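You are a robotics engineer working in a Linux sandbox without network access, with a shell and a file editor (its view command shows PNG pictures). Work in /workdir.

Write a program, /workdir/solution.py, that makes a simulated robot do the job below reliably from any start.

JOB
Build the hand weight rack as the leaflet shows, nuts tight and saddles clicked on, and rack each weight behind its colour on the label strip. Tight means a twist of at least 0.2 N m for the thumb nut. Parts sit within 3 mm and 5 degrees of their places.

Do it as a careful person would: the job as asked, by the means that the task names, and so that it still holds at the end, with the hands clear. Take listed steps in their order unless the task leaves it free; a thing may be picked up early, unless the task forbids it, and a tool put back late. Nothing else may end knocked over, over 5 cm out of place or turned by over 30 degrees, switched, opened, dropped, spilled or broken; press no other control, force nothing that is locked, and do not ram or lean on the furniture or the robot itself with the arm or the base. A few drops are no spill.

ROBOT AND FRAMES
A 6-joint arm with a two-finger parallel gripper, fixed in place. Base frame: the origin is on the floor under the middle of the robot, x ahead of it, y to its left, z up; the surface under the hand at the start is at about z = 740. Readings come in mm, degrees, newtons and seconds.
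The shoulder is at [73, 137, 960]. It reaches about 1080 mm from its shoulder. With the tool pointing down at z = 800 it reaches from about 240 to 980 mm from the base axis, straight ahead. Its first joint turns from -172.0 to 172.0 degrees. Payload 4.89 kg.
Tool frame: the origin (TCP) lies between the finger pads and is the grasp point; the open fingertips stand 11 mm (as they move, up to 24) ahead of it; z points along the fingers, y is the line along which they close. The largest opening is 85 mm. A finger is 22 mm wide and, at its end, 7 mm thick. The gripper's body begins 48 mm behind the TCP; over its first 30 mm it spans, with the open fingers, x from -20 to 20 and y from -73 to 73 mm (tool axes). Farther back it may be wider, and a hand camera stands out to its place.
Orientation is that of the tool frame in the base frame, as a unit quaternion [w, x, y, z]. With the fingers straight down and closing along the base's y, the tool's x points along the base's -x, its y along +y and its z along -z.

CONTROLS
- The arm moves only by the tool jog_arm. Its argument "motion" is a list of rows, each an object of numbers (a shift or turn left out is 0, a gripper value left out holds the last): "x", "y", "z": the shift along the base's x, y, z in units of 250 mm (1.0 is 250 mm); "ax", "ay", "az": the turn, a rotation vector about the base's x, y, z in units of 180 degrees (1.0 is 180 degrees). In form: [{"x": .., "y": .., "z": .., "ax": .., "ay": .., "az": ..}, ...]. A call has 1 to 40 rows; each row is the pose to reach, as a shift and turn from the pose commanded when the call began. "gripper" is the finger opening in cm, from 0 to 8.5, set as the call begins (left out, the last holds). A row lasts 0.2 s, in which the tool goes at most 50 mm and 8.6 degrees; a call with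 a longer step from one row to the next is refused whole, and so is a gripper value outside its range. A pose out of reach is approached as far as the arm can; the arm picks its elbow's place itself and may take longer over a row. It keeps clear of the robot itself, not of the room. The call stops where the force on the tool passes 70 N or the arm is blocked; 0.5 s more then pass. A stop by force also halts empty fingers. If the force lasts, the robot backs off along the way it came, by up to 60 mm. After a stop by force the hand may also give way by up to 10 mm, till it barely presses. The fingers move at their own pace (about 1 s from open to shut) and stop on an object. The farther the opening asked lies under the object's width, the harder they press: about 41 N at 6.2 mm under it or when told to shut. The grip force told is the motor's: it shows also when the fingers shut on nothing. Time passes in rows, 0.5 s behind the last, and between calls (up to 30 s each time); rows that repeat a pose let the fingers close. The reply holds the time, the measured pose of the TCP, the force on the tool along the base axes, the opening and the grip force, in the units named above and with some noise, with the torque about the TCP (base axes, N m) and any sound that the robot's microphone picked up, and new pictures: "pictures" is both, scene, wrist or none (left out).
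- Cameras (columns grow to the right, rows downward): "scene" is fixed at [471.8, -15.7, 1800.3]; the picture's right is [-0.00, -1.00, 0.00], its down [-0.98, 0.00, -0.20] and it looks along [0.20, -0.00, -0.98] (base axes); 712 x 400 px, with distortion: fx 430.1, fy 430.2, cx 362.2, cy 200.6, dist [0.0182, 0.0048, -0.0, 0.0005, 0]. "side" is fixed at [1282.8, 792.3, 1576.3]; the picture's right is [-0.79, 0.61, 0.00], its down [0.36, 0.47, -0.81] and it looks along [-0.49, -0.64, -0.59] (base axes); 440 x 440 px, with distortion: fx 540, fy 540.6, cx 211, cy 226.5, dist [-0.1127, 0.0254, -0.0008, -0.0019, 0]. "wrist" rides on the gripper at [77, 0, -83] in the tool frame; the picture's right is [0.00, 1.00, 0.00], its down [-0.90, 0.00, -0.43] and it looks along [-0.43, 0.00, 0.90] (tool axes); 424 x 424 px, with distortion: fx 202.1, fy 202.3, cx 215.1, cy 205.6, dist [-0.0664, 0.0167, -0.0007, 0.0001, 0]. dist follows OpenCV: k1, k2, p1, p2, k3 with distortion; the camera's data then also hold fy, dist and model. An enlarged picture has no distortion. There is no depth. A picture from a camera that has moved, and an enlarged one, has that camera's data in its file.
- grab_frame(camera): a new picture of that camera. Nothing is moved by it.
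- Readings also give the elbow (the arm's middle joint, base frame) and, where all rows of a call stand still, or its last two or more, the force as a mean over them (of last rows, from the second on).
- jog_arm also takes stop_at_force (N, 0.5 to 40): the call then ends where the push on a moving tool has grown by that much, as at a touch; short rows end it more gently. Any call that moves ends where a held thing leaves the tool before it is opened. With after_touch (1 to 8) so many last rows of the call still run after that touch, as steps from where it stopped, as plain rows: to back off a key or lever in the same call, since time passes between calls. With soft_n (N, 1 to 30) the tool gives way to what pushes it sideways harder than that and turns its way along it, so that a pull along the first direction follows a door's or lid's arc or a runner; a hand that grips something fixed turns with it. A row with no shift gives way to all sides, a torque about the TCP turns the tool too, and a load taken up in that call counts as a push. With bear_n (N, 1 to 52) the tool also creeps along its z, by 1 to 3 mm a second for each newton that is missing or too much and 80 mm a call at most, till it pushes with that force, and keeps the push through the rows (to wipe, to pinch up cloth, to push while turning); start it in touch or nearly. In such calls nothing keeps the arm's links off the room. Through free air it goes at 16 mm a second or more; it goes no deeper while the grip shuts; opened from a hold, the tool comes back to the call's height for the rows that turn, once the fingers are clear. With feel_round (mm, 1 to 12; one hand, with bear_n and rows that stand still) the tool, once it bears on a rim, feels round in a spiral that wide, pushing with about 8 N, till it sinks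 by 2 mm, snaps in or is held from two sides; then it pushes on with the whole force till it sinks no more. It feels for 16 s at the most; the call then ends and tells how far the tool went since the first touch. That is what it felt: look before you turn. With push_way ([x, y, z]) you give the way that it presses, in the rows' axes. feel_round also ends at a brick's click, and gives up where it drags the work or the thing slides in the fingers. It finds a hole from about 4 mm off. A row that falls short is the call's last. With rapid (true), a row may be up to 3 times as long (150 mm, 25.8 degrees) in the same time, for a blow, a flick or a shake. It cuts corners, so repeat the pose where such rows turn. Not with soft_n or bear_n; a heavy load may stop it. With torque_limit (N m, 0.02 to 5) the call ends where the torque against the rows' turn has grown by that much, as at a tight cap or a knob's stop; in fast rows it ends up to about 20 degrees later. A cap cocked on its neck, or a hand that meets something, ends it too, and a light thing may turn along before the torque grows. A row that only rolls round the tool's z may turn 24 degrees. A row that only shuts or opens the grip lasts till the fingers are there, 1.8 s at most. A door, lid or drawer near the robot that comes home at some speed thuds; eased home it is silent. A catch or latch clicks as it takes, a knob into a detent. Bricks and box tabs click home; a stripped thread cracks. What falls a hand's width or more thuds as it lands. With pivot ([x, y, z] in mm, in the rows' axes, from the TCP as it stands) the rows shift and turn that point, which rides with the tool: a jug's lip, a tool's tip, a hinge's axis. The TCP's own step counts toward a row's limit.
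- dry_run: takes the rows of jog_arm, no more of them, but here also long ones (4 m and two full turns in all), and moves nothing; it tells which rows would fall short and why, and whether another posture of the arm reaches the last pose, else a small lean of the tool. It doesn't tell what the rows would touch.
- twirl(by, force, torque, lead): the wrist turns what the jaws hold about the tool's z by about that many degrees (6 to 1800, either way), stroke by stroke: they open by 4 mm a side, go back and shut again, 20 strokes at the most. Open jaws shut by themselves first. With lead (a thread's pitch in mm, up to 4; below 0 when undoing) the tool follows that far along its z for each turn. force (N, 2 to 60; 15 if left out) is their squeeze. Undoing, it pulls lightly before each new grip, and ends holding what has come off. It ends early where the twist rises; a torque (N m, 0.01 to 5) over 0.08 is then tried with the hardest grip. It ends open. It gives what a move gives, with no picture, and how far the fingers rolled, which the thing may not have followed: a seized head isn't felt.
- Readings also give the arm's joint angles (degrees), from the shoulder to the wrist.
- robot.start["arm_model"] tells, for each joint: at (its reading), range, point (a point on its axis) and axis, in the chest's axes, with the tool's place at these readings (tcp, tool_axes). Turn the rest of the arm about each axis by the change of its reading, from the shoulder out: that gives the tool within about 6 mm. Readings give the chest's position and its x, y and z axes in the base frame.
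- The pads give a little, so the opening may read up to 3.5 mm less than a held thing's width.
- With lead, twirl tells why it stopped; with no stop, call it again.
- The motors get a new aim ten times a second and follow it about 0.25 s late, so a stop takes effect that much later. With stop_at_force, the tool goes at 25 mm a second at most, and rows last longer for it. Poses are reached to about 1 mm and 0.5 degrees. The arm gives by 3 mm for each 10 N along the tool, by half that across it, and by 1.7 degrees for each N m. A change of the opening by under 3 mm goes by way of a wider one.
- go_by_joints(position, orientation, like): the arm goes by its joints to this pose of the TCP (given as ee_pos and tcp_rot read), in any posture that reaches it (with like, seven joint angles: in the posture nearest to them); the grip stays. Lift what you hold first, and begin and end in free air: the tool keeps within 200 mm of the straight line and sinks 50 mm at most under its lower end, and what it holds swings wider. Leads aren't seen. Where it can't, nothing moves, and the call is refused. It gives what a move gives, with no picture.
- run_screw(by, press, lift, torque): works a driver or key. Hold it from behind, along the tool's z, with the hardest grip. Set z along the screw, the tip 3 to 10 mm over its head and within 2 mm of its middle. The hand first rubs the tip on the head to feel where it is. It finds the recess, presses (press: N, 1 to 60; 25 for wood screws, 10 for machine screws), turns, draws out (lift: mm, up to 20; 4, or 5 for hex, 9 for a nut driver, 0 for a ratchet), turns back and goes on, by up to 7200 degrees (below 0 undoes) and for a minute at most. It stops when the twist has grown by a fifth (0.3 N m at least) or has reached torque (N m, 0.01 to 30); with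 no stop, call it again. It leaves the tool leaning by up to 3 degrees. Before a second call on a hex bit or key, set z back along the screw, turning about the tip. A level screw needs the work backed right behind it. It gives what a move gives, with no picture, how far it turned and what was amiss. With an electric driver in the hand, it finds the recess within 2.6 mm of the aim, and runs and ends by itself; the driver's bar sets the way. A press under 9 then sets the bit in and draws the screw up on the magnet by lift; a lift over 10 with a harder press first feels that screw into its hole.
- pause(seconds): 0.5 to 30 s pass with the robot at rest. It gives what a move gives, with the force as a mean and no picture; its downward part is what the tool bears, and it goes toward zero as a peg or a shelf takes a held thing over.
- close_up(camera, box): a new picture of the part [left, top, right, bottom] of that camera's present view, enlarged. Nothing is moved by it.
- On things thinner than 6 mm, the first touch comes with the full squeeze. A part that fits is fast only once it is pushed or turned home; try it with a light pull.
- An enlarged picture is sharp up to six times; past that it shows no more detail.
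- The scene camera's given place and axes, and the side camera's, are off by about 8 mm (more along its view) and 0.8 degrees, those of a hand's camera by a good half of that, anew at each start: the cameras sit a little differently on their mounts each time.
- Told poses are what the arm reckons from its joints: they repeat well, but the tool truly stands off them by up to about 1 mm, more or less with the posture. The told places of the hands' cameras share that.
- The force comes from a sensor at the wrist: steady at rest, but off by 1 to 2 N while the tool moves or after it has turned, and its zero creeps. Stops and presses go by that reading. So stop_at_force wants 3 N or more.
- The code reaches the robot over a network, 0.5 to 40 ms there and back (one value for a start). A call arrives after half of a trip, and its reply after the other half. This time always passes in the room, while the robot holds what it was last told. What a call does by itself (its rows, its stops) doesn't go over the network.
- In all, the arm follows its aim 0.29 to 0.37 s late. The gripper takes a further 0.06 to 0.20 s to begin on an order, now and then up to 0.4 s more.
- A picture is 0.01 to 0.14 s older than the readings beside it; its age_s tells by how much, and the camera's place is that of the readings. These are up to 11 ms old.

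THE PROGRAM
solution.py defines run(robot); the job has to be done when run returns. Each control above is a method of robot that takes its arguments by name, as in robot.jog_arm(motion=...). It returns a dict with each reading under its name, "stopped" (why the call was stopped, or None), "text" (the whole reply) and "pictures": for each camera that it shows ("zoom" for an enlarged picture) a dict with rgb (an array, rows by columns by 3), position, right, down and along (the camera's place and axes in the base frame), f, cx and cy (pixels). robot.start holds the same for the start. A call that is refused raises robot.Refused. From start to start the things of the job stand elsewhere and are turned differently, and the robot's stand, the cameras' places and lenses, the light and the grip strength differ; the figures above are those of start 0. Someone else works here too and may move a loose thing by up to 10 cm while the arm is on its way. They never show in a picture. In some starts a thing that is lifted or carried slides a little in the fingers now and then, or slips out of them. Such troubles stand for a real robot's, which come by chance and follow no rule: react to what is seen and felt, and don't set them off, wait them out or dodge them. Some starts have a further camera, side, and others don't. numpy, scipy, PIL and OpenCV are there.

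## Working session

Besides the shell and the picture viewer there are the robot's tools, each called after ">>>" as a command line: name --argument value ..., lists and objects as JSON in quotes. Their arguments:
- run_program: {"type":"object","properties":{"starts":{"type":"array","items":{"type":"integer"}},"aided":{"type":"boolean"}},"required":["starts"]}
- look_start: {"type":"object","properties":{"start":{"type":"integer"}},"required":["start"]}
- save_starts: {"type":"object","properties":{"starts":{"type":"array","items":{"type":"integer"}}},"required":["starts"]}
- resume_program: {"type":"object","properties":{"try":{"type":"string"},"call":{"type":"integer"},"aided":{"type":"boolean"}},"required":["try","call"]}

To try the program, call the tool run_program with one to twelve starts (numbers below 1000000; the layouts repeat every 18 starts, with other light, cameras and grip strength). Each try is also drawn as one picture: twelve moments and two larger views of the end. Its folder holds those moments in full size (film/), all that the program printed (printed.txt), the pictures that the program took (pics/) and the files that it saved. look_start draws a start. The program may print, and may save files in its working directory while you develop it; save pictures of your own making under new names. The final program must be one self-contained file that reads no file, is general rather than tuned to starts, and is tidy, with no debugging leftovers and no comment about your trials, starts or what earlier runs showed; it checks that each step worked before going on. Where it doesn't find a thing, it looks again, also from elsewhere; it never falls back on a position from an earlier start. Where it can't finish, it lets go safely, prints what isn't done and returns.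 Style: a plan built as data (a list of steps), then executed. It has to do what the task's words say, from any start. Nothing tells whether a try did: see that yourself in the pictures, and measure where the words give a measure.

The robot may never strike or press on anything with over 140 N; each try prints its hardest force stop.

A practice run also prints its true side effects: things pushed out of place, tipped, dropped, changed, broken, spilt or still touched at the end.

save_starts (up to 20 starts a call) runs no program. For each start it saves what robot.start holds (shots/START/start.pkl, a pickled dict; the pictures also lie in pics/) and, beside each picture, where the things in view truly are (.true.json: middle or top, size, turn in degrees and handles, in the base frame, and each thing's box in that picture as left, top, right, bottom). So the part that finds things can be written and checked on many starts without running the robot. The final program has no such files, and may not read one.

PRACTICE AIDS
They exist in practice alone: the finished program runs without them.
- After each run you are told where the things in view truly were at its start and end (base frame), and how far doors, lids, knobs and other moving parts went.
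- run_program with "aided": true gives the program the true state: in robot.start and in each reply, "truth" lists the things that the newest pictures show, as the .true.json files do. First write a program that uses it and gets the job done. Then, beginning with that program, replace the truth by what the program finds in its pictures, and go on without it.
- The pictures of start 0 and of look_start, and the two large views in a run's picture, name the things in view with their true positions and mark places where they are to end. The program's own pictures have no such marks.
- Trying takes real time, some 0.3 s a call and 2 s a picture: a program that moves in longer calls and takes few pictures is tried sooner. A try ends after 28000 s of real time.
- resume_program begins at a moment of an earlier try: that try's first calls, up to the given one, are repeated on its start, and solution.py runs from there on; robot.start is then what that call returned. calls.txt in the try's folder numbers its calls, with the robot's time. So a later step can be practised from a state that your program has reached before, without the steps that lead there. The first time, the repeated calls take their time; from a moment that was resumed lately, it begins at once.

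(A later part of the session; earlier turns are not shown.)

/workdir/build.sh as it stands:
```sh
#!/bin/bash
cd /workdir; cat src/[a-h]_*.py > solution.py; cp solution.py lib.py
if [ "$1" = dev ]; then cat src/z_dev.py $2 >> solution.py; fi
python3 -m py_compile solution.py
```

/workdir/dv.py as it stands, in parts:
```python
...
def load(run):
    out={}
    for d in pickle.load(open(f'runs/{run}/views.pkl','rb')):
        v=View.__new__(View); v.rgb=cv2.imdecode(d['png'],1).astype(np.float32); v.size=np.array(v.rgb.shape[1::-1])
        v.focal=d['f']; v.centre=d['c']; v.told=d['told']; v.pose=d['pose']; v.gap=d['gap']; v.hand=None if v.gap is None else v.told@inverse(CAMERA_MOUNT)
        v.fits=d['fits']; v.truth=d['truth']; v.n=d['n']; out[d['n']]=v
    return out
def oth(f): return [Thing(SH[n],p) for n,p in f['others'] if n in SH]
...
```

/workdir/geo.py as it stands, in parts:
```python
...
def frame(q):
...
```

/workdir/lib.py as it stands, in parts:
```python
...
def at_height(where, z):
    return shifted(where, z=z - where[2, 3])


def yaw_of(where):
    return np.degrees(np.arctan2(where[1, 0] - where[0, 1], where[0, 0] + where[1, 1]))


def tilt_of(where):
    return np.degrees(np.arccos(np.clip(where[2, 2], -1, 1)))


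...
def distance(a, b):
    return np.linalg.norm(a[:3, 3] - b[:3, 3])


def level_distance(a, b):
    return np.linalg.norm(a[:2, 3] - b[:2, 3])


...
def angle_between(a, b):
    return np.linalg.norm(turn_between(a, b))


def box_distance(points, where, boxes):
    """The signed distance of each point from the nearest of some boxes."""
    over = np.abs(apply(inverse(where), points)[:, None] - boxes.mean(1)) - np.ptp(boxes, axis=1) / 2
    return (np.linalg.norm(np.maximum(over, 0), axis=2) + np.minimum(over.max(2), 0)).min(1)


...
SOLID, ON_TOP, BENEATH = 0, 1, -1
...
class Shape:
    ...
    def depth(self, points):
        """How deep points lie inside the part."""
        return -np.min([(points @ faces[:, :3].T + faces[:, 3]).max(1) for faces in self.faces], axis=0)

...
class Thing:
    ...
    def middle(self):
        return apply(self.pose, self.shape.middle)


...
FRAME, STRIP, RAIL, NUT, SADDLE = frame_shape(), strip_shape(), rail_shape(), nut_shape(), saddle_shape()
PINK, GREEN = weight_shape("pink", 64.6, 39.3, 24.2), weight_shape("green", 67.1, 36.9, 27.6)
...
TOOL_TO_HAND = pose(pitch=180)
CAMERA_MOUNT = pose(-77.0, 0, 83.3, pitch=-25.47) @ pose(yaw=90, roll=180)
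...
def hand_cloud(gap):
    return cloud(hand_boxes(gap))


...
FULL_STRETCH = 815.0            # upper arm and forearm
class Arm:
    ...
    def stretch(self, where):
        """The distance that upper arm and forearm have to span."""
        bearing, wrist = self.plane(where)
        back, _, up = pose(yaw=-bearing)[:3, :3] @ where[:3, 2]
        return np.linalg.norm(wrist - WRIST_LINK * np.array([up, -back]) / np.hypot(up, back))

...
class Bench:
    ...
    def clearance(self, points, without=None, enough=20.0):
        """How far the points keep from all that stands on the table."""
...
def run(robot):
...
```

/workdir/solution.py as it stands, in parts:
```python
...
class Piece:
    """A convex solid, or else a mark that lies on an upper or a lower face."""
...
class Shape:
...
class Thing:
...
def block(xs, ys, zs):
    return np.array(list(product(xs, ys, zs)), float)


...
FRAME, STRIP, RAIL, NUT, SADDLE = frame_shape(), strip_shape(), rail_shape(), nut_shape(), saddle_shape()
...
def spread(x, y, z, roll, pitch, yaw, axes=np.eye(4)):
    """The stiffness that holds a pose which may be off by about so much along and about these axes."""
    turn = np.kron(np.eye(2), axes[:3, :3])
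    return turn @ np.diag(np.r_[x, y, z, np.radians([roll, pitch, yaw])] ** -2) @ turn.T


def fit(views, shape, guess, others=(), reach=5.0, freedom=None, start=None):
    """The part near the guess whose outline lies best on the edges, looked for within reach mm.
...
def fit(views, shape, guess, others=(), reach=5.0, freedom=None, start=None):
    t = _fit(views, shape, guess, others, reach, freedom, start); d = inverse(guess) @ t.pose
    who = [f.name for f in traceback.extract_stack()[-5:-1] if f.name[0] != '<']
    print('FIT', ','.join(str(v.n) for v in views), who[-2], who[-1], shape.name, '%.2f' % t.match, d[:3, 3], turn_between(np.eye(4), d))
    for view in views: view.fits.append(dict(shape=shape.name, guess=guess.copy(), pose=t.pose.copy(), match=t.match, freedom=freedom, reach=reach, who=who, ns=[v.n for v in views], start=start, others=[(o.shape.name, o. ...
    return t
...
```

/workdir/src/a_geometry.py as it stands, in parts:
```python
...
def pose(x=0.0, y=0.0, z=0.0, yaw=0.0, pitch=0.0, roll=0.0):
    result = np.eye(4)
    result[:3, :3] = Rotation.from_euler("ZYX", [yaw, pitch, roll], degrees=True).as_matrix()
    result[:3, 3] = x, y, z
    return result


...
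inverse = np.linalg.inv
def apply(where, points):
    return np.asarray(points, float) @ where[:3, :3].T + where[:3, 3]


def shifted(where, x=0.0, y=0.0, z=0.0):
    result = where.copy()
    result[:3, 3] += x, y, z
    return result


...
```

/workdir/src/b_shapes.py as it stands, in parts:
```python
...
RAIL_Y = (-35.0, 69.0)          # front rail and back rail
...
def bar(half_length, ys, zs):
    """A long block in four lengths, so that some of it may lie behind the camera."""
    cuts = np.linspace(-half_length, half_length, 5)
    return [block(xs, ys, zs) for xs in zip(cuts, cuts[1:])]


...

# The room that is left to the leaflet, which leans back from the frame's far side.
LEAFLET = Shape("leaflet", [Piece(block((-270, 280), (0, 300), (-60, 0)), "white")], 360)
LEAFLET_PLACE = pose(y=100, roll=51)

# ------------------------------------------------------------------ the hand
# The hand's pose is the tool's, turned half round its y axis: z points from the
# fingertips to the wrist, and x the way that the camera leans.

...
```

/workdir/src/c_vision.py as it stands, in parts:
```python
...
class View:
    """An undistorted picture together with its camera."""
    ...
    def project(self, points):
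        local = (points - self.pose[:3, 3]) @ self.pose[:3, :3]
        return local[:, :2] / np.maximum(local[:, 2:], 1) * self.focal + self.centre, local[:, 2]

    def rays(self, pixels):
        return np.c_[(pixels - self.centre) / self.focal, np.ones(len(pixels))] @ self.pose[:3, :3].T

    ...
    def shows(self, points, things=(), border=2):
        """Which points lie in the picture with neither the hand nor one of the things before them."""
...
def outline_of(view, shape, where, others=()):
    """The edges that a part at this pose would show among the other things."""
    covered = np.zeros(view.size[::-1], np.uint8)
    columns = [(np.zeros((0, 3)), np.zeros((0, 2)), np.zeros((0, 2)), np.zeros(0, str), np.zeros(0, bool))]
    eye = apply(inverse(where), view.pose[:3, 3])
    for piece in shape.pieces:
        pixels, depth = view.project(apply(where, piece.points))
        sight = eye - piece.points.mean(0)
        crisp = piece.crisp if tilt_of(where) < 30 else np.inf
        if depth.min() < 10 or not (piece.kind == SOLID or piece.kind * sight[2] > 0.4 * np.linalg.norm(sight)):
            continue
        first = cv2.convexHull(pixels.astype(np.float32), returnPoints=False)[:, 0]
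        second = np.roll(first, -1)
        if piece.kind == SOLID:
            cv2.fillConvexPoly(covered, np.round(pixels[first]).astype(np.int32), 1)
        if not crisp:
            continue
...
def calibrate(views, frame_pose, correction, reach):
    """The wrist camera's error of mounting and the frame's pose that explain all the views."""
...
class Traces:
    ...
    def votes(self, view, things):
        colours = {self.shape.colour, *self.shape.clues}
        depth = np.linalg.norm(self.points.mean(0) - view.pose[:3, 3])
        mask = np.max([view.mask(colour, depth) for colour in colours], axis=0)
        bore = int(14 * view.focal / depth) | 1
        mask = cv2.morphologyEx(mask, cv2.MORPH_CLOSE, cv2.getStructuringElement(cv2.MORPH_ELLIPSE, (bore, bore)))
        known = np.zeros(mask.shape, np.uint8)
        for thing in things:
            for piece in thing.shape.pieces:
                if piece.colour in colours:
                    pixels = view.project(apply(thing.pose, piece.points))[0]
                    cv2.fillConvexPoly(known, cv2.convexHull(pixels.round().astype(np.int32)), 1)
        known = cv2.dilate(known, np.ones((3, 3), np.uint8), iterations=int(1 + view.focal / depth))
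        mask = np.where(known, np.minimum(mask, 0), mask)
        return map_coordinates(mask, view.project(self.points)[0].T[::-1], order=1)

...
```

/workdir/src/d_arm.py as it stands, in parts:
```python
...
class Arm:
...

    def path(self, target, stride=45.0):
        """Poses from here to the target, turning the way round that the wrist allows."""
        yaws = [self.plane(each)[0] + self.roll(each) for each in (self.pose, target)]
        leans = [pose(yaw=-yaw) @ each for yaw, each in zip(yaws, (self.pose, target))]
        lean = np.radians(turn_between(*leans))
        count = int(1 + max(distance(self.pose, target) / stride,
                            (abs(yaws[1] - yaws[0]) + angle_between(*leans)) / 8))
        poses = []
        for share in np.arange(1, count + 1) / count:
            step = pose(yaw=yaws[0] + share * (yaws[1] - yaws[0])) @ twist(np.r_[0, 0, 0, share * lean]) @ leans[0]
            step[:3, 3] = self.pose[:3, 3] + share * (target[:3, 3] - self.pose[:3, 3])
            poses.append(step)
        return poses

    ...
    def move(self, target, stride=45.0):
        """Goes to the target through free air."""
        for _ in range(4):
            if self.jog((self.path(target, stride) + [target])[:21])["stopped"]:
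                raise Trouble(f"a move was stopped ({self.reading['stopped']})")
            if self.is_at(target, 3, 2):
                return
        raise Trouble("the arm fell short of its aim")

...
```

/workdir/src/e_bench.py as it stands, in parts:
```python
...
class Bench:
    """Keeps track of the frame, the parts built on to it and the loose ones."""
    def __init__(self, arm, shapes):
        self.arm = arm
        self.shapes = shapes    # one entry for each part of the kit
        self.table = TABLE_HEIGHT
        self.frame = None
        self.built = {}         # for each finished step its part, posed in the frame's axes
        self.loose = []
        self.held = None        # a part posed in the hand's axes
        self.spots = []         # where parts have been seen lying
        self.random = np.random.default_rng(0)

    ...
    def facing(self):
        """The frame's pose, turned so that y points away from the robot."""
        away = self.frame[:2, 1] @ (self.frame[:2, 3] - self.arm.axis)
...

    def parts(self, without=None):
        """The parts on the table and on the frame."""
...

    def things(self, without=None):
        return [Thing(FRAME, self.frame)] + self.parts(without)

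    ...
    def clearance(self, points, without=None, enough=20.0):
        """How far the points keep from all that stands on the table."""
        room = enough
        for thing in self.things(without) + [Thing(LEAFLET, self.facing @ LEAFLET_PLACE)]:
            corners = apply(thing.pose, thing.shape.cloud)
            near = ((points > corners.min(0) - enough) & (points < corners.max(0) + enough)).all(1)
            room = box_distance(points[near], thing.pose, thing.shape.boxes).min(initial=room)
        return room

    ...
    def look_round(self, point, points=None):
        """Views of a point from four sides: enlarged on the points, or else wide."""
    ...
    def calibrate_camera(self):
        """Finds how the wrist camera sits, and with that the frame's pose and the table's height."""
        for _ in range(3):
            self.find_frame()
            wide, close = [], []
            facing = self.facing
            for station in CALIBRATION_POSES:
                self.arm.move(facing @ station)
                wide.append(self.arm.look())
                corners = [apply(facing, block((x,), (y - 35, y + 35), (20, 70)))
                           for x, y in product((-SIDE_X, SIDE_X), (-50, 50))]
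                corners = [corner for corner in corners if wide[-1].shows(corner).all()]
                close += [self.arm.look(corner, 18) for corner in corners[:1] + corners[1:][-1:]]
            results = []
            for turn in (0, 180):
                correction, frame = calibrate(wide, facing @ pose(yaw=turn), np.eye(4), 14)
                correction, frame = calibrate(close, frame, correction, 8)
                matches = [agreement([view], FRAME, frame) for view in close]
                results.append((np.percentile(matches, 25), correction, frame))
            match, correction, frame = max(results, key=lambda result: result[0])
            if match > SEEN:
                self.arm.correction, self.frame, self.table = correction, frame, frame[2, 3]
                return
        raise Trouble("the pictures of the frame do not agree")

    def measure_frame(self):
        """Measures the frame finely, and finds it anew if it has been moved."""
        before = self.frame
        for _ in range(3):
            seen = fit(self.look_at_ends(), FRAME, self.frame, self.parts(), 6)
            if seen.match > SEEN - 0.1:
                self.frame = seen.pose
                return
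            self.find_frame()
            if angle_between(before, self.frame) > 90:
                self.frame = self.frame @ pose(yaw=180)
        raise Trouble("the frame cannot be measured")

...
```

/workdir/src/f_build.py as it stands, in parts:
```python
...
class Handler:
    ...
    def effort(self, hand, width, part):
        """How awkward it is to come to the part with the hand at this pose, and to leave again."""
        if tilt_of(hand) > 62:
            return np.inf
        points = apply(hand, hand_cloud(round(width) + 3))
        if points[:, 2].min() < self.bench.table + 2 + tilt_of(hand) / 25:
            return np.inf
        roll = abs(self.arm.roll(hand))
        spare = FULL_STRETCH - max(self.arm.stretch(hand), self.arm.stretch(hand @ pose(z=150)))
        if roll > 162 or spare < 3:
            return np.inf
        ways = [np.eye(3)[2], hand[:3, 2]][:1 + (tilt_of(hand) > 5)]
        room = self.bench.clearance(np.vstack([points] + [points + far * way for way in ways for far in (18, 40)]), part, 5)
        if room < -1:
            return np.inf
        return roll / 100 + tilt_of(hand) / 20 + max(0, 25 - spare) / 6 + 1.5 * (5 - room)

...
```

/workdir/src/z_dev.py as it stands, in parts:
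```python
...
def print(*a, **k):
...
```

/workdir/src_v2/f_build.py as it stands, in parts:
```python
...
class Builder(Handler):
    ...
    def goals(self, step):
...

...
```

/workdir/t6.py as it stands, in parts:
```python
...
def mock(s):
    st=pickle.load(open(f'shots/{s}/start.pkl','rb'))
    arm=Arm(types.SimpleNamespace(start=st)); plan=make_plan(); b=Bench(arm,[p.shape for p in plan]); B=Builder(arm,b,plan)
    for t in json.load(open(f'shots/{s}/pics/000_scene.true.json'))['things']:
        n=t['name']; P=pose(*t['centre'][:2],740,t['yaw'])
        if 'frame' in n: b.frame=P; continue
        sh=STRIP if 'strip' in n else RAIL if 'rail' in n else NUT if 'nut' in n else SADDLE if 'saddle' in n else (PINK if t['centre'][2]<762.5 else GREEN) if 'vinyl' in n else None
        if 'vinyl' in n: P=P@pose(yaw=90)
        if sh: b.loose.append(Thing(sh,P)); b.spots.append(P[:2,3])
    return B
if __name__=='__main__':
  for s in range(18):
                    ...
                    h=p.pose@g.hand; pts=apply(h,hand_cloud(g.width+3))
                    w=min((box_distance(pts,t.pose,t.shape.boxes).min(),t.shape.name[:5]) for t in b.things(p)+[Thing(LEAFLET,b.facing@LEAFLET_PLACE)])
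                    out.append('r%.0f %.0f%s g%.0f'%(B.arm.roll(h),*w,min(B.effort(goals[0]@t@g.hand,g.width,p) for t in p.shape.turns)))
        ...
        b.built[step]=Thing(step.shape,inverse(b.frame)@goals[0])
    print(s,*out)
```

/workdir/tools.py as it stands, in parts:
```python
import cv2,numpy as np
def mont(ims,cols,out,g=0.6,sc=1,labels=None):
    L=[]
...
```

```bash
cd /workdir && cat > t7.py <<'E'
from t6 import *
from tools import mont
import glob
ims=[]
for s in (9,12,4,11,2,3):
    B=mock(s); b=B.bench
    st=pickle.load(open(f'shots/{s}/start.pkl','rb'))
    v=View(st['pictures']['scene']); im=(255*(v.rgb/255)**.7).astype(np.uint8); im=cv2.resize(im,None,fx=1.5,fy=1.5,interpolation=cv2.INTER_CUBIC)
    P=apply(b.facing@LEAFLET_PLACE,[(-270,0,0),(280,0,0),(280,300,0),(-270,300,0)])
    cv2.polylines(im,[(v.project(P)[0]*1.5).astype(np.int32)],True,(255,0,0))
    c=(v.project(b.frame[None,:3,3])[0][0]*1.5).astype(int); im=np.pad(im,((220,220),(220,220),(0,0)))[c[1]:c[1]+380,c[0]:c[0]+440]
    ims.append(im)
    print(s,b.frame[:2,3],[int(FULL_STRETCH-max(B.arm.stretch(b.frame@pose(x,y,z)) for z in(85,235))) for x in(-172,-108,108,172) for y in RAIL_Y], list(st['pictures']))
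mont(ims,3,'v/a.png',1,1,(9,12,4,11,2,3))
E
python3 t7.py; grep -il leaf shots/*/pics/*.true.json | head -3
```

```text
9 [ 724. -202.] [100, 28, 142, 67, 258, 171, 282, 193] ['scene', 'wrist', 'side']
12 [ 629. -272.] [205, 120, 233, 145, 287, 193, 290, 195] ['scene', 'wrist', 'side']
4 [ 608. -234.] [212, 135, 248, 167, 332, 242, 344, 252] ['scene', 'wrist', 'side']
11 [ 635. -186.] [204, 126, 240, 159, 325, 235, 338, 246] ['scene', 'wrist', 'side']
2 [ 800. -203.] [35, -39, 76, -1, 189, 100, 213, 122] ['scene', 'wrist', 'side']
3 [ 693. -148.] [263, 350, 242, 325, 133, 204, 92, 160] ['scene', 'wrist', 'side']
```

View /workdir/v/a.png

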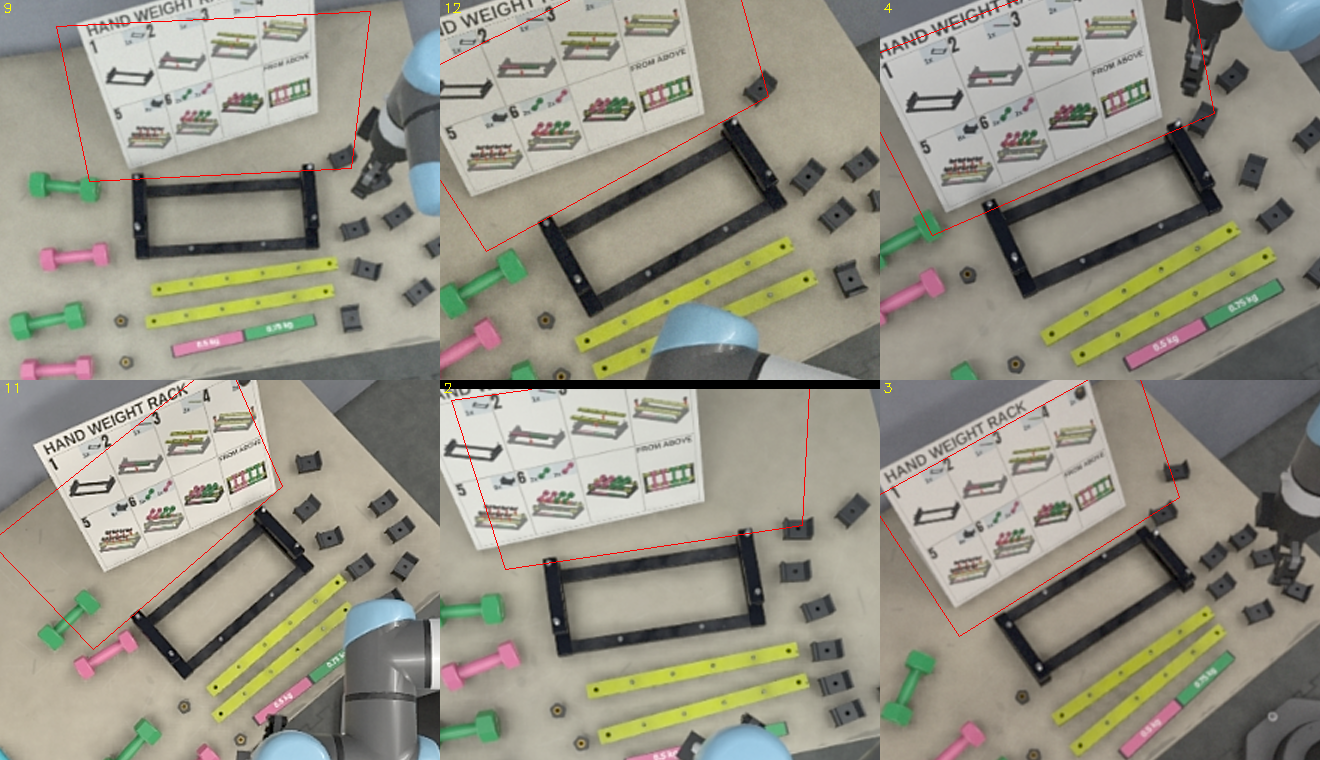

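```bash
cd /workdir && python3 dv.py 007_start12 3,5,9,13,17,25,34,67 0.8 4 raw; ls runs/005_start19
```

```text
calls.txt
film
film.png
geo.pkl
pics
printed.txt
solution.py
```

View /workdir/v/a.png

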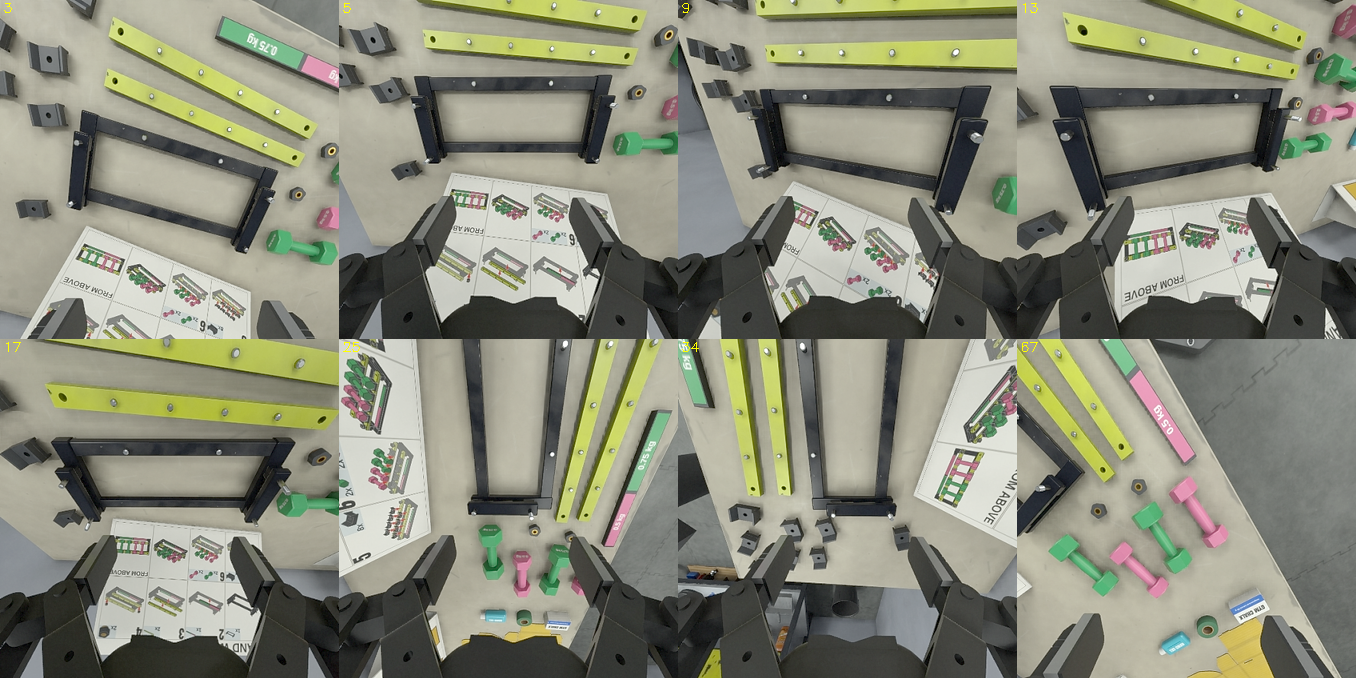

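```bash
cd /workdir && cat > t8.py <<'E'
import dv,time; from dv import *
from scipy.optimize import least_squares
V=load('007_start12'); corr=inverse(V[78].told)@V[78].pose
F=oth(V[78].fits[0])[0].pose.astype(float)
for n in (3,5,9,13,17,21,25,30,34): V[n].pose=V[n].told@corr
def ray(n,x,y): return V[n].pose[:3,3],V[n].rays(np.array([[x,y]])/0.8)[0]
def tri(obs):
    A=np.zeros((3,3));b=np.zeros(3)
    for o in obs:
        p,d=ray(*o); d/=np.linalg.norm(d); M=np.eye(3)-np.outer(d,d); A+=M;b+=M@p
    return apply(inverse(F),np.linalg.solve(A,b))
r=tri([(3,87,226),(5,453-339,173),(9,794-678,181),(34,914-678,509-339)]); l=tri([(3,250,292),(5,606-339,194),(13,1272-1017,193),(25,431-339,532-339)])
print(l,r,np.linalg.norm(r-l))
c=(l+r)/2; yaw=np.degrees(np.arctan2(*(r-l)[1::-1])); print(c,yaw)
ims=[]
for roll in (45,50,55):
    P=F@pose(*c,yaw,0,roll)
    xs,ys=np.meshgrid(np.arange(-230,230,1.),np.arange(330,-20,-1.)); G=apply(P,np.c_[xs.ravel(),ys.ravel(),0*xs.ravel()])
    acc=0;w=1e-3
    for n in (3,5,9,13,17,21,25,30,34):
        v=V[n]; m=v.shows(G).reshape(*xs.shape,1); acc=acc+m*cv2.remap(v.rgb,v.project(G)[0].reshape(*xs.shape,2).astype(np.float32),None,1); w=w+m
    ims.append(acc/w)
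mont(ims,3,'v/a.png',1)
E
python3 t8.py; python3 -c "
import pickle; d=pickle.load(open('/workdir/runs/005_start19/geo.pkl','rb')); print(type(d), list(d)[:10] if isinstance(d,dict) else len(d))"; ls runs/005_start19/pics | wc -l
```

```text
[-252.3   190.64   12.21] [162.87 132.6    6.47] 419.2446153789013
[-44.72 161.62   9.34] -7.958122652743677
<class 'tuple'> 3
34
```

View /workdir/v/a.png

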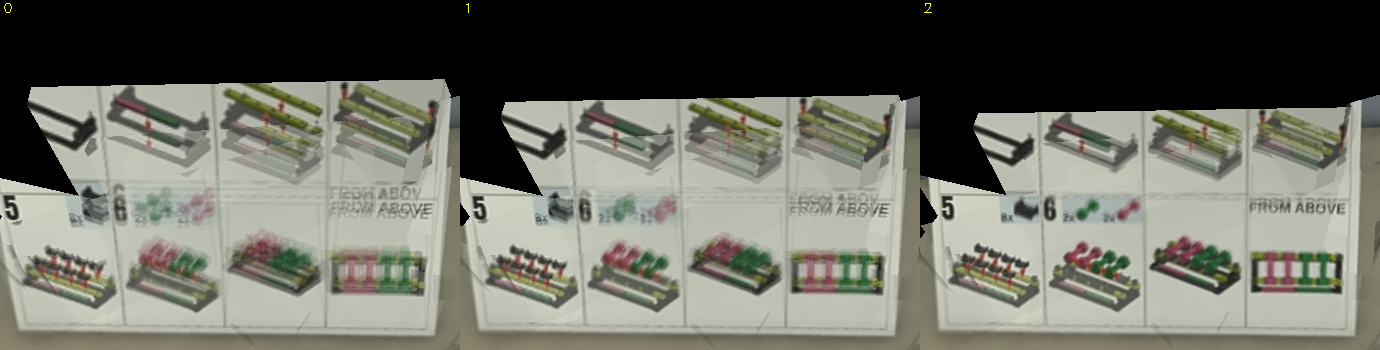

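```bash
cd /workdir && cat >> t8.py <<'E'
L=Shape("leaflet",[Piece(block(xs,ys,(-2,0)),"any") for xs in((-210,0),(0,210)) for ys in ((0,150),(150,297))],360)
vs=[V[n] for n in (3,5,9,13,17,21,25,30,34)]
t=fit(vs,L,F@pose(*c,yaw,0,60),[Thing(FRAME,F)],6,spread(9,9,9,9,9,9))
P=inverse(F)@t.pose; print(t.match,P[:3,3],Rotation.from_matrix(P[:3,:3]).as_euler('ZYX',degrees=True))
E
python3 t8.py | tail -1; tail -32 runs/005_start19/solution.py; ls runs/005_start19/pics | head -5
```

```text
0.9951377633711507 [-50.52 162.78   4.33] [-8.88 -0.11 60.57]
    c=(a.R@RC).T@(np.array(t)-a.p-a.R@CAM); x=c[:2]/c[2]; r2=x@x
    u,v=x*(1-0.0664*r2+0.0167*r2*r2)*202.2+[215.1,205.6]
    h=max(36,rad/c[2]*202); u=np.clip(u,h,424-h); v=np.clip(v,h,424-h)
    return a.zoom(float(u),float(v),float(h))
import pickle
def run(robot):
    a=Arm(robot); D=[]; TT={}
    def note(r):
        for t in r.get('truth') or []: TT[(t['name'],tuple(t['centre']))]=t
    note(robot.start)
    fr=[x for x in TT.values() if 'frame' in x['name']][0]; c=np.array(fr['centre'])-[0,0,40]; Y=fr['yaw']
    if Y>0: Y-=180
    def at(tag,p,yaw,pitch=0,roll=0,box=[0,0,424,424]):
        R=down(Y+90+yaw,pitch)@Rot.from_euler('x',roll,degrees=True).as_matrix()
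        r=a.go(c+rz(Y)@p,R,hold=2)
        if 'reach' in r['text']: print(tag,p,[l for l in r['text'].split('\n') if 'reach' in l])
        z=robot.close_up(camera='wrist',box=box); note(z)
        D.append(dict(tag=tag,pic=z['pictures']['zoom'],p=a.p,R=a.R,cp=a.cp,cR=a.cR,keys=list(z),truth=z.get('truth')))
    a.go(a.cp*[1,1,0]+[0,0,1100])
    for v in (([0,40,260],0),([-60,20,170],0,0,-25),([60,20,170],0,0,25),([0,-80,150],0,-25),([-60,0,220],90),([100,0,130],90),([-180,0,130],90),([-100,0,130],0),([-100,0,130],-90),([180,0,130],-90),([60,0,220],-90)): at('cal',*v)
    for x in (330,0,-330): at('survey',[x,-70,420],0,box=[65,0,365,300])
    pickle.dump((list(TT.values()),D,robot.start),open('geo.pkl','wb'))
    if fr['centre'][0]==734:
        for m in ([dict(x=2.)],[dict(z=-.2)],[dict(x=-2.5,z=-1.)],[dict(az=.9),dict(az=1.8)]):
            print(robot.dry_run(motion=m))
        r=a.go(c+[-100,100,200],down(-130)); print(a.p-a.cp, [k for k in r])
        for i in range(3):
            r=robot.pause(seconds=.5); print(r['ee_pos']-a.cp,r['tcp_rot'])
        for yaw,g in ((-130,4.5),(-40,4.5)):
            a.go(a.cp,down(yaw),gripper=g,hold=5)
            s=robot.start['pictures']['side']; q=np.array([s['right'],s['down'],s['along']])@(a.p+[0,0,50]-s['position'])
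            a.zoom(q[0]/q[2]*s['f']+s['cx'],q[1]/q[2]*s['f']+s['cy'],55,'side')
000_scene.json
000_scene.png
000_side.json
000_side.png
000_wrist.json
```

```bash
cd /workdir && python3 - <<'E'
p='src/b_shapes.py'; s=open(p).read()
a=s.index("# The room that is left"); b=s.index("\n\n# ------------------------------------------------------------------ the hand")
s=s[:a]+'''# The leaflet leans back on a stand somewhere behind the frame.
LEAFLET = Shape("leaflet", [Piece(points, "any", crisp=3) for ys in ((0, 150), (150, 297))
                            for points in bar(210, ys, (-40, 0))], 360)
LEAFLET_LEAN = pose(z=4.3, roll=60.3)
'''+s[b:]
open(p,'w').write(s)
p='src/c_vision.py'; s=open(p).read()
s=s.replace("crisp = piece.crisp if tilt_of(where) < 30 else np.inf","crisp = piece.crisp or (np.inf if tilt_of(where) > 30 else 0)")
s=s.replace("if piece.colour in colours:",'if piece.colour in colours | {"any"}:')
s=s.replace('''                    pixels = view.project(apply(thing.pose, piece.points))[0]
                    cv2.fill''','''                    pixels = view.project(apply(thing.pose, piece.points))[0].clip(-9000, 9000)
                    cv2.fill''')
open(p,'w').write(s)
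p='src/e_bench.py'; s=open(p).read()
s=s.replace('''        self.frame = None
''','''        self.frame = None
        self.leaflet = None
''')
s=s.replace("return [Thing(FRAME, self.frame)] + self.parts(without)","return [Thing(FRAME, self.frame), *self.parts(without), self.leaflet]")
s=s.replace("self.things(without) + [Thing(LEAFLET, self.facing @ LEAFLET_PLACE)]:","self.things(without):")
s=s.replace('''                self.arm.correction, self.frame, self.table = correction, frame, frame[2, 3]
                return
''','''                self.arm.correction, self.frame, self.table = correction, frame, frame[2, 3]
                for view in wide:
                    view.pose = view.told @ correction
                return self.find_leaflet(wide)
''')
s=s.replace('''    def measure_frame(self):''','''    def find_leaflet(self, views):
        """Finds the leaflet, which the hand has to keep clear of."""
        guesses = [self.facing @ pose(x, y, 0, yaw) @ LEAFLET_LEAN
                   for x, y, yaw in product((0, -40, 40, -80, 80), (160, 195, 130), (0, -12, 12))]
        fits = []
        for _ in range(2):
            for guess in guesses:
                fits.append(fit(views, LEAFLET, guess, [Thing(FRAME, self.frame)], 40))
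                self.leaflet = max(fits, key=lambda each: each.match)
                if self.leaflet.match > 0.85:
                    return
            views = self.look_round(apply(self.facing, (0, 120, 60)))

    def measure_frame(self):''')
open(p,'w').write(s)
E
./build.sh dev; cat > t9.py <<'E'
import pickle,time
from lib import *
np.set_printoptions(precision=1, suppress=True, linewidth=200)
for s in (0,19,38,57,76,95,114,133):
    T,D,st=pickle.load(open(f'runs/005_start{s}/geo.pkl','rb'))
    fr=[x for x in T if 'frame' in x['name']][0]; F=pose(*fr['centre'][:2],740,fr['yaw'])
    vs=[View(d['pic'],np.eye(4),85) for d in D if d['tag']=='cal']
    c,F=calibrate(vs,F,np.eye(4),14)
    fa=F if F[:2,1]@F[:2,3]>0 else F@pose(yaw=180)
    vs=[vs[k] for k in (0,1,2,3,4,5,8,10)]
    t0=time.time()
    fits=[fit(vs,LEAFLET,fa@pose(x,y,0,yaw)@LEAFLET_LEAN,[Thing(FRAME,F)],40) for x, y, yaw in product((0, -40, 40, -80, 80), (160, 195, 130), (0, -12, 12))]
    b=max(fits,key=lambda f:f.match); P=inverse(fa)@b.pose@inverse(LEAFLET_LEAN)
    good=[k for k,f in enumerate(fits) if distance(f.pose,b.pose)<4]
    print(s,s%18,'%.2f'%b.match,P[:2,3],'%.0f'%yaw_of(P),len(good),good[0],'wrong %.2f'%max(f.match for k,f in enumerate(fits) if k not in good),'%.0fs'%(time.time()-t0))
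E
python3 t9.py
```

```text
0 0 0.96 [ 60.9 170.7] -7 4 18 wrong 0.81 8s
19 1 1.00 [  1.9 190.4] -15 2 1 wrong 0.82 8s
38 2 0.99 [-93.5 147.9] 4 4 27 wrong 0.73 9s
57 3 1.00 [-23.3 153.9] -0 2 9 wrong 0.86 9s
76 4 0.97 [-33.6 120.5] 1 1 15 wrong 0.79 7s
95 5 0.94 [ 64.1 143.8] 9 5 20 wrong 0.79 8s
114 6 0.94 [-38.7 164.1] -1 6 2 wrong 0.88 8s
133 7 0.95 [ 21.3 123.9] 2 3 6 wrong 0.75 8s
```

```bash
cd /workdir && python3 - <<'E'
p='src/e_bench.py'; s=open(p).read()
a=s.index("        guesses = [self.facing"); b=s.index("    def measure_frame(")
s=s[:a]+'''        def best(guesses):
            fits = [fit(views, LEAFLET, guess, [Thing(FRAME, self.frame)], 30) for guess in guesses]
            return max(fits, key=lambda each: each.match)

        for _ in range(2):
            foot = best(self.facing @ pose(x, y, 0, yaw) @ LEAFLET_LEAN
                        for x, y, yaw in product((-40, 40), range(120, 230, 25), (-12, 0, 12)))
            self.leaflet = best(foot.pose @ pose(x) for x in range(-150, 151, 15))
            if self.leaflet.match > 0.7:
                return
            views = views + self.look_round(apply(self.facing, (0, 80, 60)))

'''+s[b:]
open(p,'w').write(s)
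s=open('t9.py').read()
a=s.index("    fits=")
s=s[:a]+'''    import types; B=Bench(types.SimpleNamespace(axis=np.array([60,0])),[]); B.frame=F; B.find_leaflet(vs); b=B.leaflet; P=inverse(fa)@b.pose@inverse(LEAFLET_LEAN)
    print(s,s%18,'%.2f'%b.match,P[:2,3],'%.0f'%yaw_of(P),'%.0fs'%(time.time()-t0))
'''
open('t9.py','w').write(s)
s=open('t6.py').read()
s=s.replace("    return B\n","    b.look_round=lambda p:[]; b.find_leaflet([View(st['pictures']['scene'])])\n    return B\n").replace("+[Thing(LEAFLET,b.facing@LEAFLET_PLACE)]","").replace("print(s,*out)","print(s,'L%.1f'%b.leaflet.match,*out)")
open('t6.py','w').write(s)
E
./build.sh dev; python3 t9.py; python3 t6.py
```

```text
0 0 0.96 [ 60.9 170.7] -7 9s
19 1 1.00 [  1.9 190.4] -15 8s
38 2 0.99 [-93.5 147.9] 4 9s
57 3 1.00 [-23.3 153.9] -0 8s
76 4 0.97 [-33.6 120.5] 1 8s
95 5 0.94 [ 64.1 143.8] 9 11s
114 6 0.94 [-38.8 164.2] -1 10s
133 7 0.95 [ 21.3 123.9] 2 9s
0 L0.7 4 1 6 3 3 1 1 2 2 2 2 1 2 1 [green r977 lean 4.7 t21 3s]
1 L0.8 4 1 7 3 3 1 1 2 2 2 2 1 2 1 [green r988 lean 2.8 t24 2s]
2 L0.8 4 1 1 3 3 1 2 2 2 [saddl r404 lean 1.3 t0 1s] {saddle at [ 300.3 -258.3]: r-74 112saddl ginf r106 112saddl ginf r16 138saddl ginf r-164 108saddl ginf 2 1 [pink  r924 lean 2.2 t12 3s] [green r905 lean 1.3 t6 3s] [green r1002 lean 5.0 t27 2s]
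3 L1.0 5 1 1 3 3 2 2 2 2 2 2 1 1 1 [green r959 lean 3.9 t16 2s]
4 L0.8 4 2 2 3 3 2 2 1 2 2 2 1 1 1 1
5 L1.0 4 2 7 3 4 1 2 2 2 2 2 1 1 1 [green r917 lean 2.2 t10 2s]
6 L0.8 4 2 2 3 3 2 2 2 2 2 2 1 1 1 1
7 L0.7 4 1 2 3 3 2 2 2 2 5 2 1 [pink  r928 lean 2.3 t12 1s] 1 [green r1023 lean 7.3 t32 1s]
8 L0.8 4 2 2 3 3 1 2 2 2 3 2 1 5 1 [green r1021 lean 6.9 t32 1s]
9 L0.8 4 1 5 3 3 1 1 2 2 2 2 1 1 1 [green r964 lean 2.7 t16 2s]
10 L1.0 4 1 1 3 3 1 1 2 2 2 6 1 [pink  r917 lean 1.3 t6 2s] 1 [green r972 lean 3.9 t16 2s]
11 L1.0 4 1 2 3 3 2 2 2 2 2 2 1 1 1 [green r898 lean 1.9 t6 3s]
12 L1.0 4 2 7 3 3 1 1 1 1 2 2 1 6 1 1
13 L0.7 5 1 1 3 3 1 2 2 2 2 6 1 [pink  r905 lean 2.2 t12 2s] 1 [green r985 lean 4.2 t30 2s]
14 L1.0 4 1 2 3 4 1 1 1 2 2 2 1 1 1 [green r939 lean 1.8 t12 3s]
15 L0.8 4 2 2 3 3 1 1 1 2 2 2 1 5 1 [green r906 lean 2.2 t10 4s]
16 L1.0 4 2 2 3 3 1 1 1 1 2 2 1 1 1 1
17 L1.0 4 2 2 3 4 2 2 2 1 2 2 1 1 1 2
```

```bash
cd /workdir && python3 - <<'E'
p='src/d_arm.py'; s=open(p).read()
s=s.replace('''    def path(self''','''    def reachable(self, where):
        """The pose, drawn in toward the robot as far as the arm's length calls for."""
        inward = self.axis - where[:2, 3]
        while self.stretch(where) > FULL_STRETCH - 3:
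            where = shifted(where, *(2 * inward / np.linalg.norm(inward)))
        return where

    def path(self''')
s=s.replace('''        """Goes to the target through free air."""
''','''        """Goes to the target through free air."""
        target = self.reachable(target)
''')
open(p,'w').write(s)
p='src/f_build.py'; s=open(p).read()
s=s.replace("self.arm.stretch(hand @ pose(z=150)))","self.arm.stretch(shifted(hand, z=90)))")
open(p,'w').write(s)
E
./build.sh dev; python3 t6.py | grep -E '^(2|7|8) '
```

```text
2 L0.8 4 1 1 3 3 1 2 2 2 3 2 1 [pink  r924 lean 2.5 t12 3s] 4 [green r1002 lean 5.6 t27 2s]
7 L0.7 4 1 2 3 3 2 2 2 2 2 2 1 [pink  r928 lean 2.6 t12 2s] 1 [green r1023 lean 7.5 t32 1s]
8 L0.8 4 2 2 3 3 1 2 2 2 2 2 1 2 1 [green r1021 lean 7.1 t32 1s]
```

```bash
cd /workdir && cat > mock.py <<'E'
"""kinematic stand-in for catching coding errors: python3 mock.py LAYOUT [drop probability] [seed]"""
import sys,os,json,pickle,numpy as np,cv2
import lib; from lib import *
from t6 import mock
COL=dict(dark=(45,45,48),yellow=(175,175,50),pink=(200,90,130),green=(50,140,85),any=(200,200,195),brass=(190,140,60),hole=(8,8,8),grey=(130,130,130),metal=(170,170,170))
class Mock:
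    class Refused(Exception): pass
    def __init__(s,k,p,seed):
        B=mock(k); b=B.bench; s.start=B.arm.robot.start; s.hand=B.arm.pose; s.gap=85.; s.held=None; s.t=0; s.p=p; s.r=np.random.default_rng(seed)
        for _ in range(2):
            w=max((b.facing@pose(x,y,0,20) for x in range(250,400,20) for y in range(-250,60,20)),key=lambda w:b.clearance(apply(w,SADDLE.cloud),None,60)); b.loose.append(Thing(SADDLE,w))
        s.things=b.things(); s.goals=[]
        for st in B.plan: g=B.goal(st); b.built[st]=Thing(st.shape,inverse(b.frame)@g); s.goals.append((st.shape,g))
        s.heard=''; s.frame=b.frame
    def reply(s,stop=None,**k):
        x,y,z,w=Rotation.from_matrix((s.hand@TOOL_TO_HAND)[:3,:3]).as_quat(); t,s.heard=s.heard,''
        return dict(ee_pos=s.hand[:3,3].round(1).tolist(),tcp_rot=[w,x,y,z],finger_gap=round(s.gap,1),text=t,stopped=stop,contact_force=[0,0,0],ft_torque=[0,0,0],gripper_force=0,time_s=round(s.t,1),**k)
    def goal(s,t): return next((g for sh,g in s.goals if sh is t.shape and level_distance(g,t.pose)<2 and tilt_of(t.pose)%60<4),None)
    def drop(s,tumble):
        t=s.held[0]; s.held=None; g=s.goal(t)
        if g is not None and not tumble: t.pose=at_height(t.pose,g[2,3]); return
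        m=t.middle; R=t.pose
        if tumble: R=pose(yaw=s.r.normal()*(4 if t.shape.size[0]>200 else 40))@R@[pose(roll=90),pose(roll=-90),pose(roll=180),pose(pitch=90)][s.r.integers(4 if t.shape.size[0]<60 else 2)]
        ups=np.array([pose(pitch=p,roll=r)[2,:3] for p,r in ([(0,r) for r in range(0,360,60)] if t.shape in(PINK,GREEN) else [(0,0),(0,90),(0,-90),(0,180),(90,0),(-90,0)])])
        if t.shape is NUT: ups=np.array([[0,0,1],[0,0,-1]]+[T[:3,0] for T in NUT.turns])
        u=ups[(ups@R[2,:3]+0.3*(np.arange(len(ups))==0)*(t.shape.size[0]>200)).argmax()]
        R=R.copy(); R[:3,:3]=Rotation.align_vectors([[0,0,1]],[R[:3,:3]@u])[0].as_matrix()@R[:3,:3]
        R=shifted(R,*(m-apply(R,t.shape.middle)))
        while apply(R,t.shape.points)[:,2].min()>741 and min(box_distance(apply(R,t.shape.cloud),o.pose,o.shape.boxes).min() for o in s.things if o is not t)>0.7: R=shifted(R,z=-1)
        low=apply(R,t.shape.points)[:,2].min()
        t.pose=shifted(R,z=740-low) if low<742 else R
        print('  mock: dropped' if tumble else '  mock: set',t.shape.name,t.middle.round(),t.pose[2,:3].round(2))
    def jog_arm(s,motion,gripper=None,stop_at_force=None,bear_n=None,**k):
        assert 1<=len(motion)<=40
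        if gripper is not None:
            if s.held and gripper*10>s.gap: s.drop(False)
            s.gap=gripper*10; s.t+=1
            if gripper==0:
                zone=apply(s.hand,block((-8,0,8),np.arange(-30,30,.5),(-21,-17,-10)))
                for t in s.things[1:-1]:
                    ins=t.shape.depth(apply(inverse(t.pose),zone))>0
                    if ins.sum()>20: s.gap=np.ptp(apply(inverse(s.hand),zone[ins])[:,1])+.5; s.held=(t,inverse(s.hand)@t.pose); s.slip=s.r.integers(2,8) if s.r.random()<s.p else 999; break
        h0=s.hand.copy(); s.t+=.5
        for m in motion:
            h=shifted(h0,*[m[a]*250 for a in 'xyz']); h[:3,:3]=Rotation.from_rotvec([m['a'+a]*np.pi for a in 'xyz']).as_matrix()@h0[:3,:3]
            assert distance(h,s.hand)<=50 and angle_between(h,s.hand)<=8.6
            s.hand=h; s.t+=.2
            pts=apply(h,hand_cloud(round(s.gap)))
            for o in s.things:
                if not(s.held and o is s.held[0]) and distance(o.pose,h)<400 and o.shape.depth(apply(inverse(o.pose),pts)).max()>2: print('  mock: HAND HITS',o.shape.name)
            if pts[:,2].min()<740: print('  mock: HAND HITS table')
            if s.held:
                t=s.held[0]; t.pose=h@s.held[1]; g=s.goal(t)
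                pen=740-apply(t.pose,t.shape.points)[:,2].min() if g is None else g[2,3]+7.6*(t.shape is NUT)-t.pose[2,3]
                if pen>0.2 and m['z']<0:
                    s.hand=shifted(h,z=pen); t.pose=s.hand@s.held[1]
                    if g is not None and t.shape is SADDLE and s.r.random()<.7: s.heard='heard: snap'
                    return s.reply('touch')
        if s.held:
            s.slip-=1
            if s.slip==0: s.drop(True); s.gap=0.; return s.reply('the held thing left the tool')
        return s.reply()
    def pause(s,seconds): return s.reply()
    def twirl(s,**k): s.hand=shifted(s.hand,z=-7); s.drop(False); s.gap=34.; return s.reply('tight')
    def close_up(s,camera,box):
        if camera!='wrist': return s.reply(pictures=dict(zoom=s.start['pictures'][camera]))
        L=s.start['pictures']['wrist']; und=lambda p:cv2.undistortPoints(np.array([[p]],float),np.array([[L['f'],0,L['cx']],[0,L['f'],L['cy']],[0,0,1]]),np.array(L['dist']))[0,0]
        assert min(box)>=0 and max(box)<=424,box
        a,b=und(box[:2]),und(box[2:]); f=424/(b-a).mean(); c=212-(a+b)/2*f; C=s.hand@CAMERA_MOUNT
        pic=dict(rgb=np.zeros((424,424,3)),f=f,cx=c[0],cy=c[1],position=C[:3,3],right=C[:3,0],down=C[:3,1],along=C[:3,2]); v=View(pic,pose(1,-2,3,.3,.2,-.3))
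        rays=v.rays(np.indices((424,424))[::-1].reshape(2,-1).T).reshape(424,424,3).astype(np.float32); Z=np.full((424,424),1e5,np.float32); im=np.zeros((424,424,3),np.float32)+(150,145,125)
        for t in s.things:
            eye=apply(inverse(t.pose),v.pose[:3,3]); faces=iter(t.shape.faces)
            for pc in sorted(t.shape.pieces,key=lambda p:p.kind!=SOLID):
                F=next(faces) if pc.kind==SOLID else np.array([[0,0,pc.kind,-pc.kind*pc.points[:,2].mean()]])
                px,d=v.project(apply(t.pose,pc.points))
                if d.min()<3 or (px.max(0)<0).any() or (px.min(0)>424).any(): continue
                m=np.zeros((424,424),np.uint8); px=px+(px.mean(0)-px)/np.linalg.norm(px.mean(0)-px,axis=1,keepdims=True)*.5; cv2.fillConvexPoly(m,cv2.convexHull((px*16).round().astype(np.int32)),1,shift=4); m=m>0
                h=F[:,:3]@eye+F[:,3]; F=F[h>0]; h=h[h>0]
                if not len(F) or not m.any(): continue
                N=(F[:,:3]@t.pose[:3,:3].T).astype(np.float32); tt=h.astype(np.float32)[:,None]/np.maximum(-N@rays[m].T,2e-2); z=tt.max(0)-(0 if pc.kind==SOLID else 2.5); n=N[tt.argmax(0)]
                col=np.array((70,70,72) if pc.colour=='any' and pc.kind!=SOLID and t.shape is SADDLE else COL[pc.colour])*(0.8+0.2*n@[.5,.3,.8])[:,None]
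                ok=z<Z[m]; Z[m]=np.where(ok,z,Z[m]); im[m]=np.where(ok[:,None],col,im[m])
        pic['rgb']=(cv2.GaussianBlur(im,(0,0),.8)+s.r.normal(size=im.shape)).clip(0,255).astype(np.uint8)
        return s.reply(pictures=dict(zoom=pic))
if __name__=='__main__':
    a=sys.argv+['0','0']; R=Mock(int(a[1]),float(a[2]),int(a[3])); d=f'runs/mock{a[1]}'; src=open('solution.py').read(); os.makedirs(d,exist_ok=True); os.chdir(d)
    import types; M=types.ModuleType('sol'); sys.modules['sol']=M; exec(compile(src,'/workdir/solution.py','exec'),M.__dict__); M.run(R); print('t',R.t)
E
export OMP_NUM_THREADS=1 OPENBLAS_NUM_THREADS=1; (time python3 mock.py 2 > v/m2.txt 2>&1 & python3 mock.py 3 0.3 > v/m3.txt 2>&1; wait); cut -c1-200 v/m2.txt | uniq | tail -20; cut -c1-200 v/m3.txt | uniq | tail -40
```

```text
  mock: set pink weight [ 490. -442.  761.] [-0.  0.  1.]
  mock: set green weight [826.  62. 764.] [0. 0. 1.]
635 The rack is built and the weights are racked.
t 678.5000000000101
  mock: dropped label strip [514.  39. 752.] [0. 1. 0.]
94 label strip: a move was stopped (the held thing left the tool)
  mock: set label strip [533.  56. 747.] [-0.  0.  1.]
  mock: dropped saddle [727. -24. 839.] [-1. -0.  0.]
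531 saddle 4 on the back rail: a move was stopped (the held thing left the tool)
  mock: set saddle [568.  16. 766.] [-1. -0.  0.]
728 saddle 4 on the back rail: the saddle does not lie so that it can be fitted
  mock: set saddle [568.  16. 766.] [-1. -0.  0.]
  mock: dropped saddle [568.  16. 766.] [-1. -0.  0.]
780 saddle 4 on the back rail: the saddle has slipped
  mock: set saddle [568.  16. 766.] [-1. -0.  0.]
975 saddle 4 on the back rail: the saddle does not lie so that it can be fitted
  mock: set saddle [568.  16. 766.] [-1. -0.  0.]
1151 saddle 4 on the back rail: the saddle does not lie so that it can be fitted
  mock: set saddle [568.  16. 766.] [-1. -0.  0.]
1327 saddle 4 on the back rail: the saddle does not lie so that it can be fitted
  mock: set saddle [568.  16. 766.] [-1. -0.  0.]
1503 saddle 4 on the back rail: the saddle does not lie so that it can be fitted
  mock: set saddle [568.  16. 766.] [-1. -0.  0.]
1679 saddle 4 on the back rail: the saddle does not lie so that it can be fitted
1679 Stopping: gave up on the saddle 4 on the back rail
1679 Not done: saddle 4 on the back rail, pink weight in place 1, pink weight in place 2, green weight in place 3, 
t 1905.500000000188
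real	2m0.944s
user	1m58.945s
sys	0m0.852s
```

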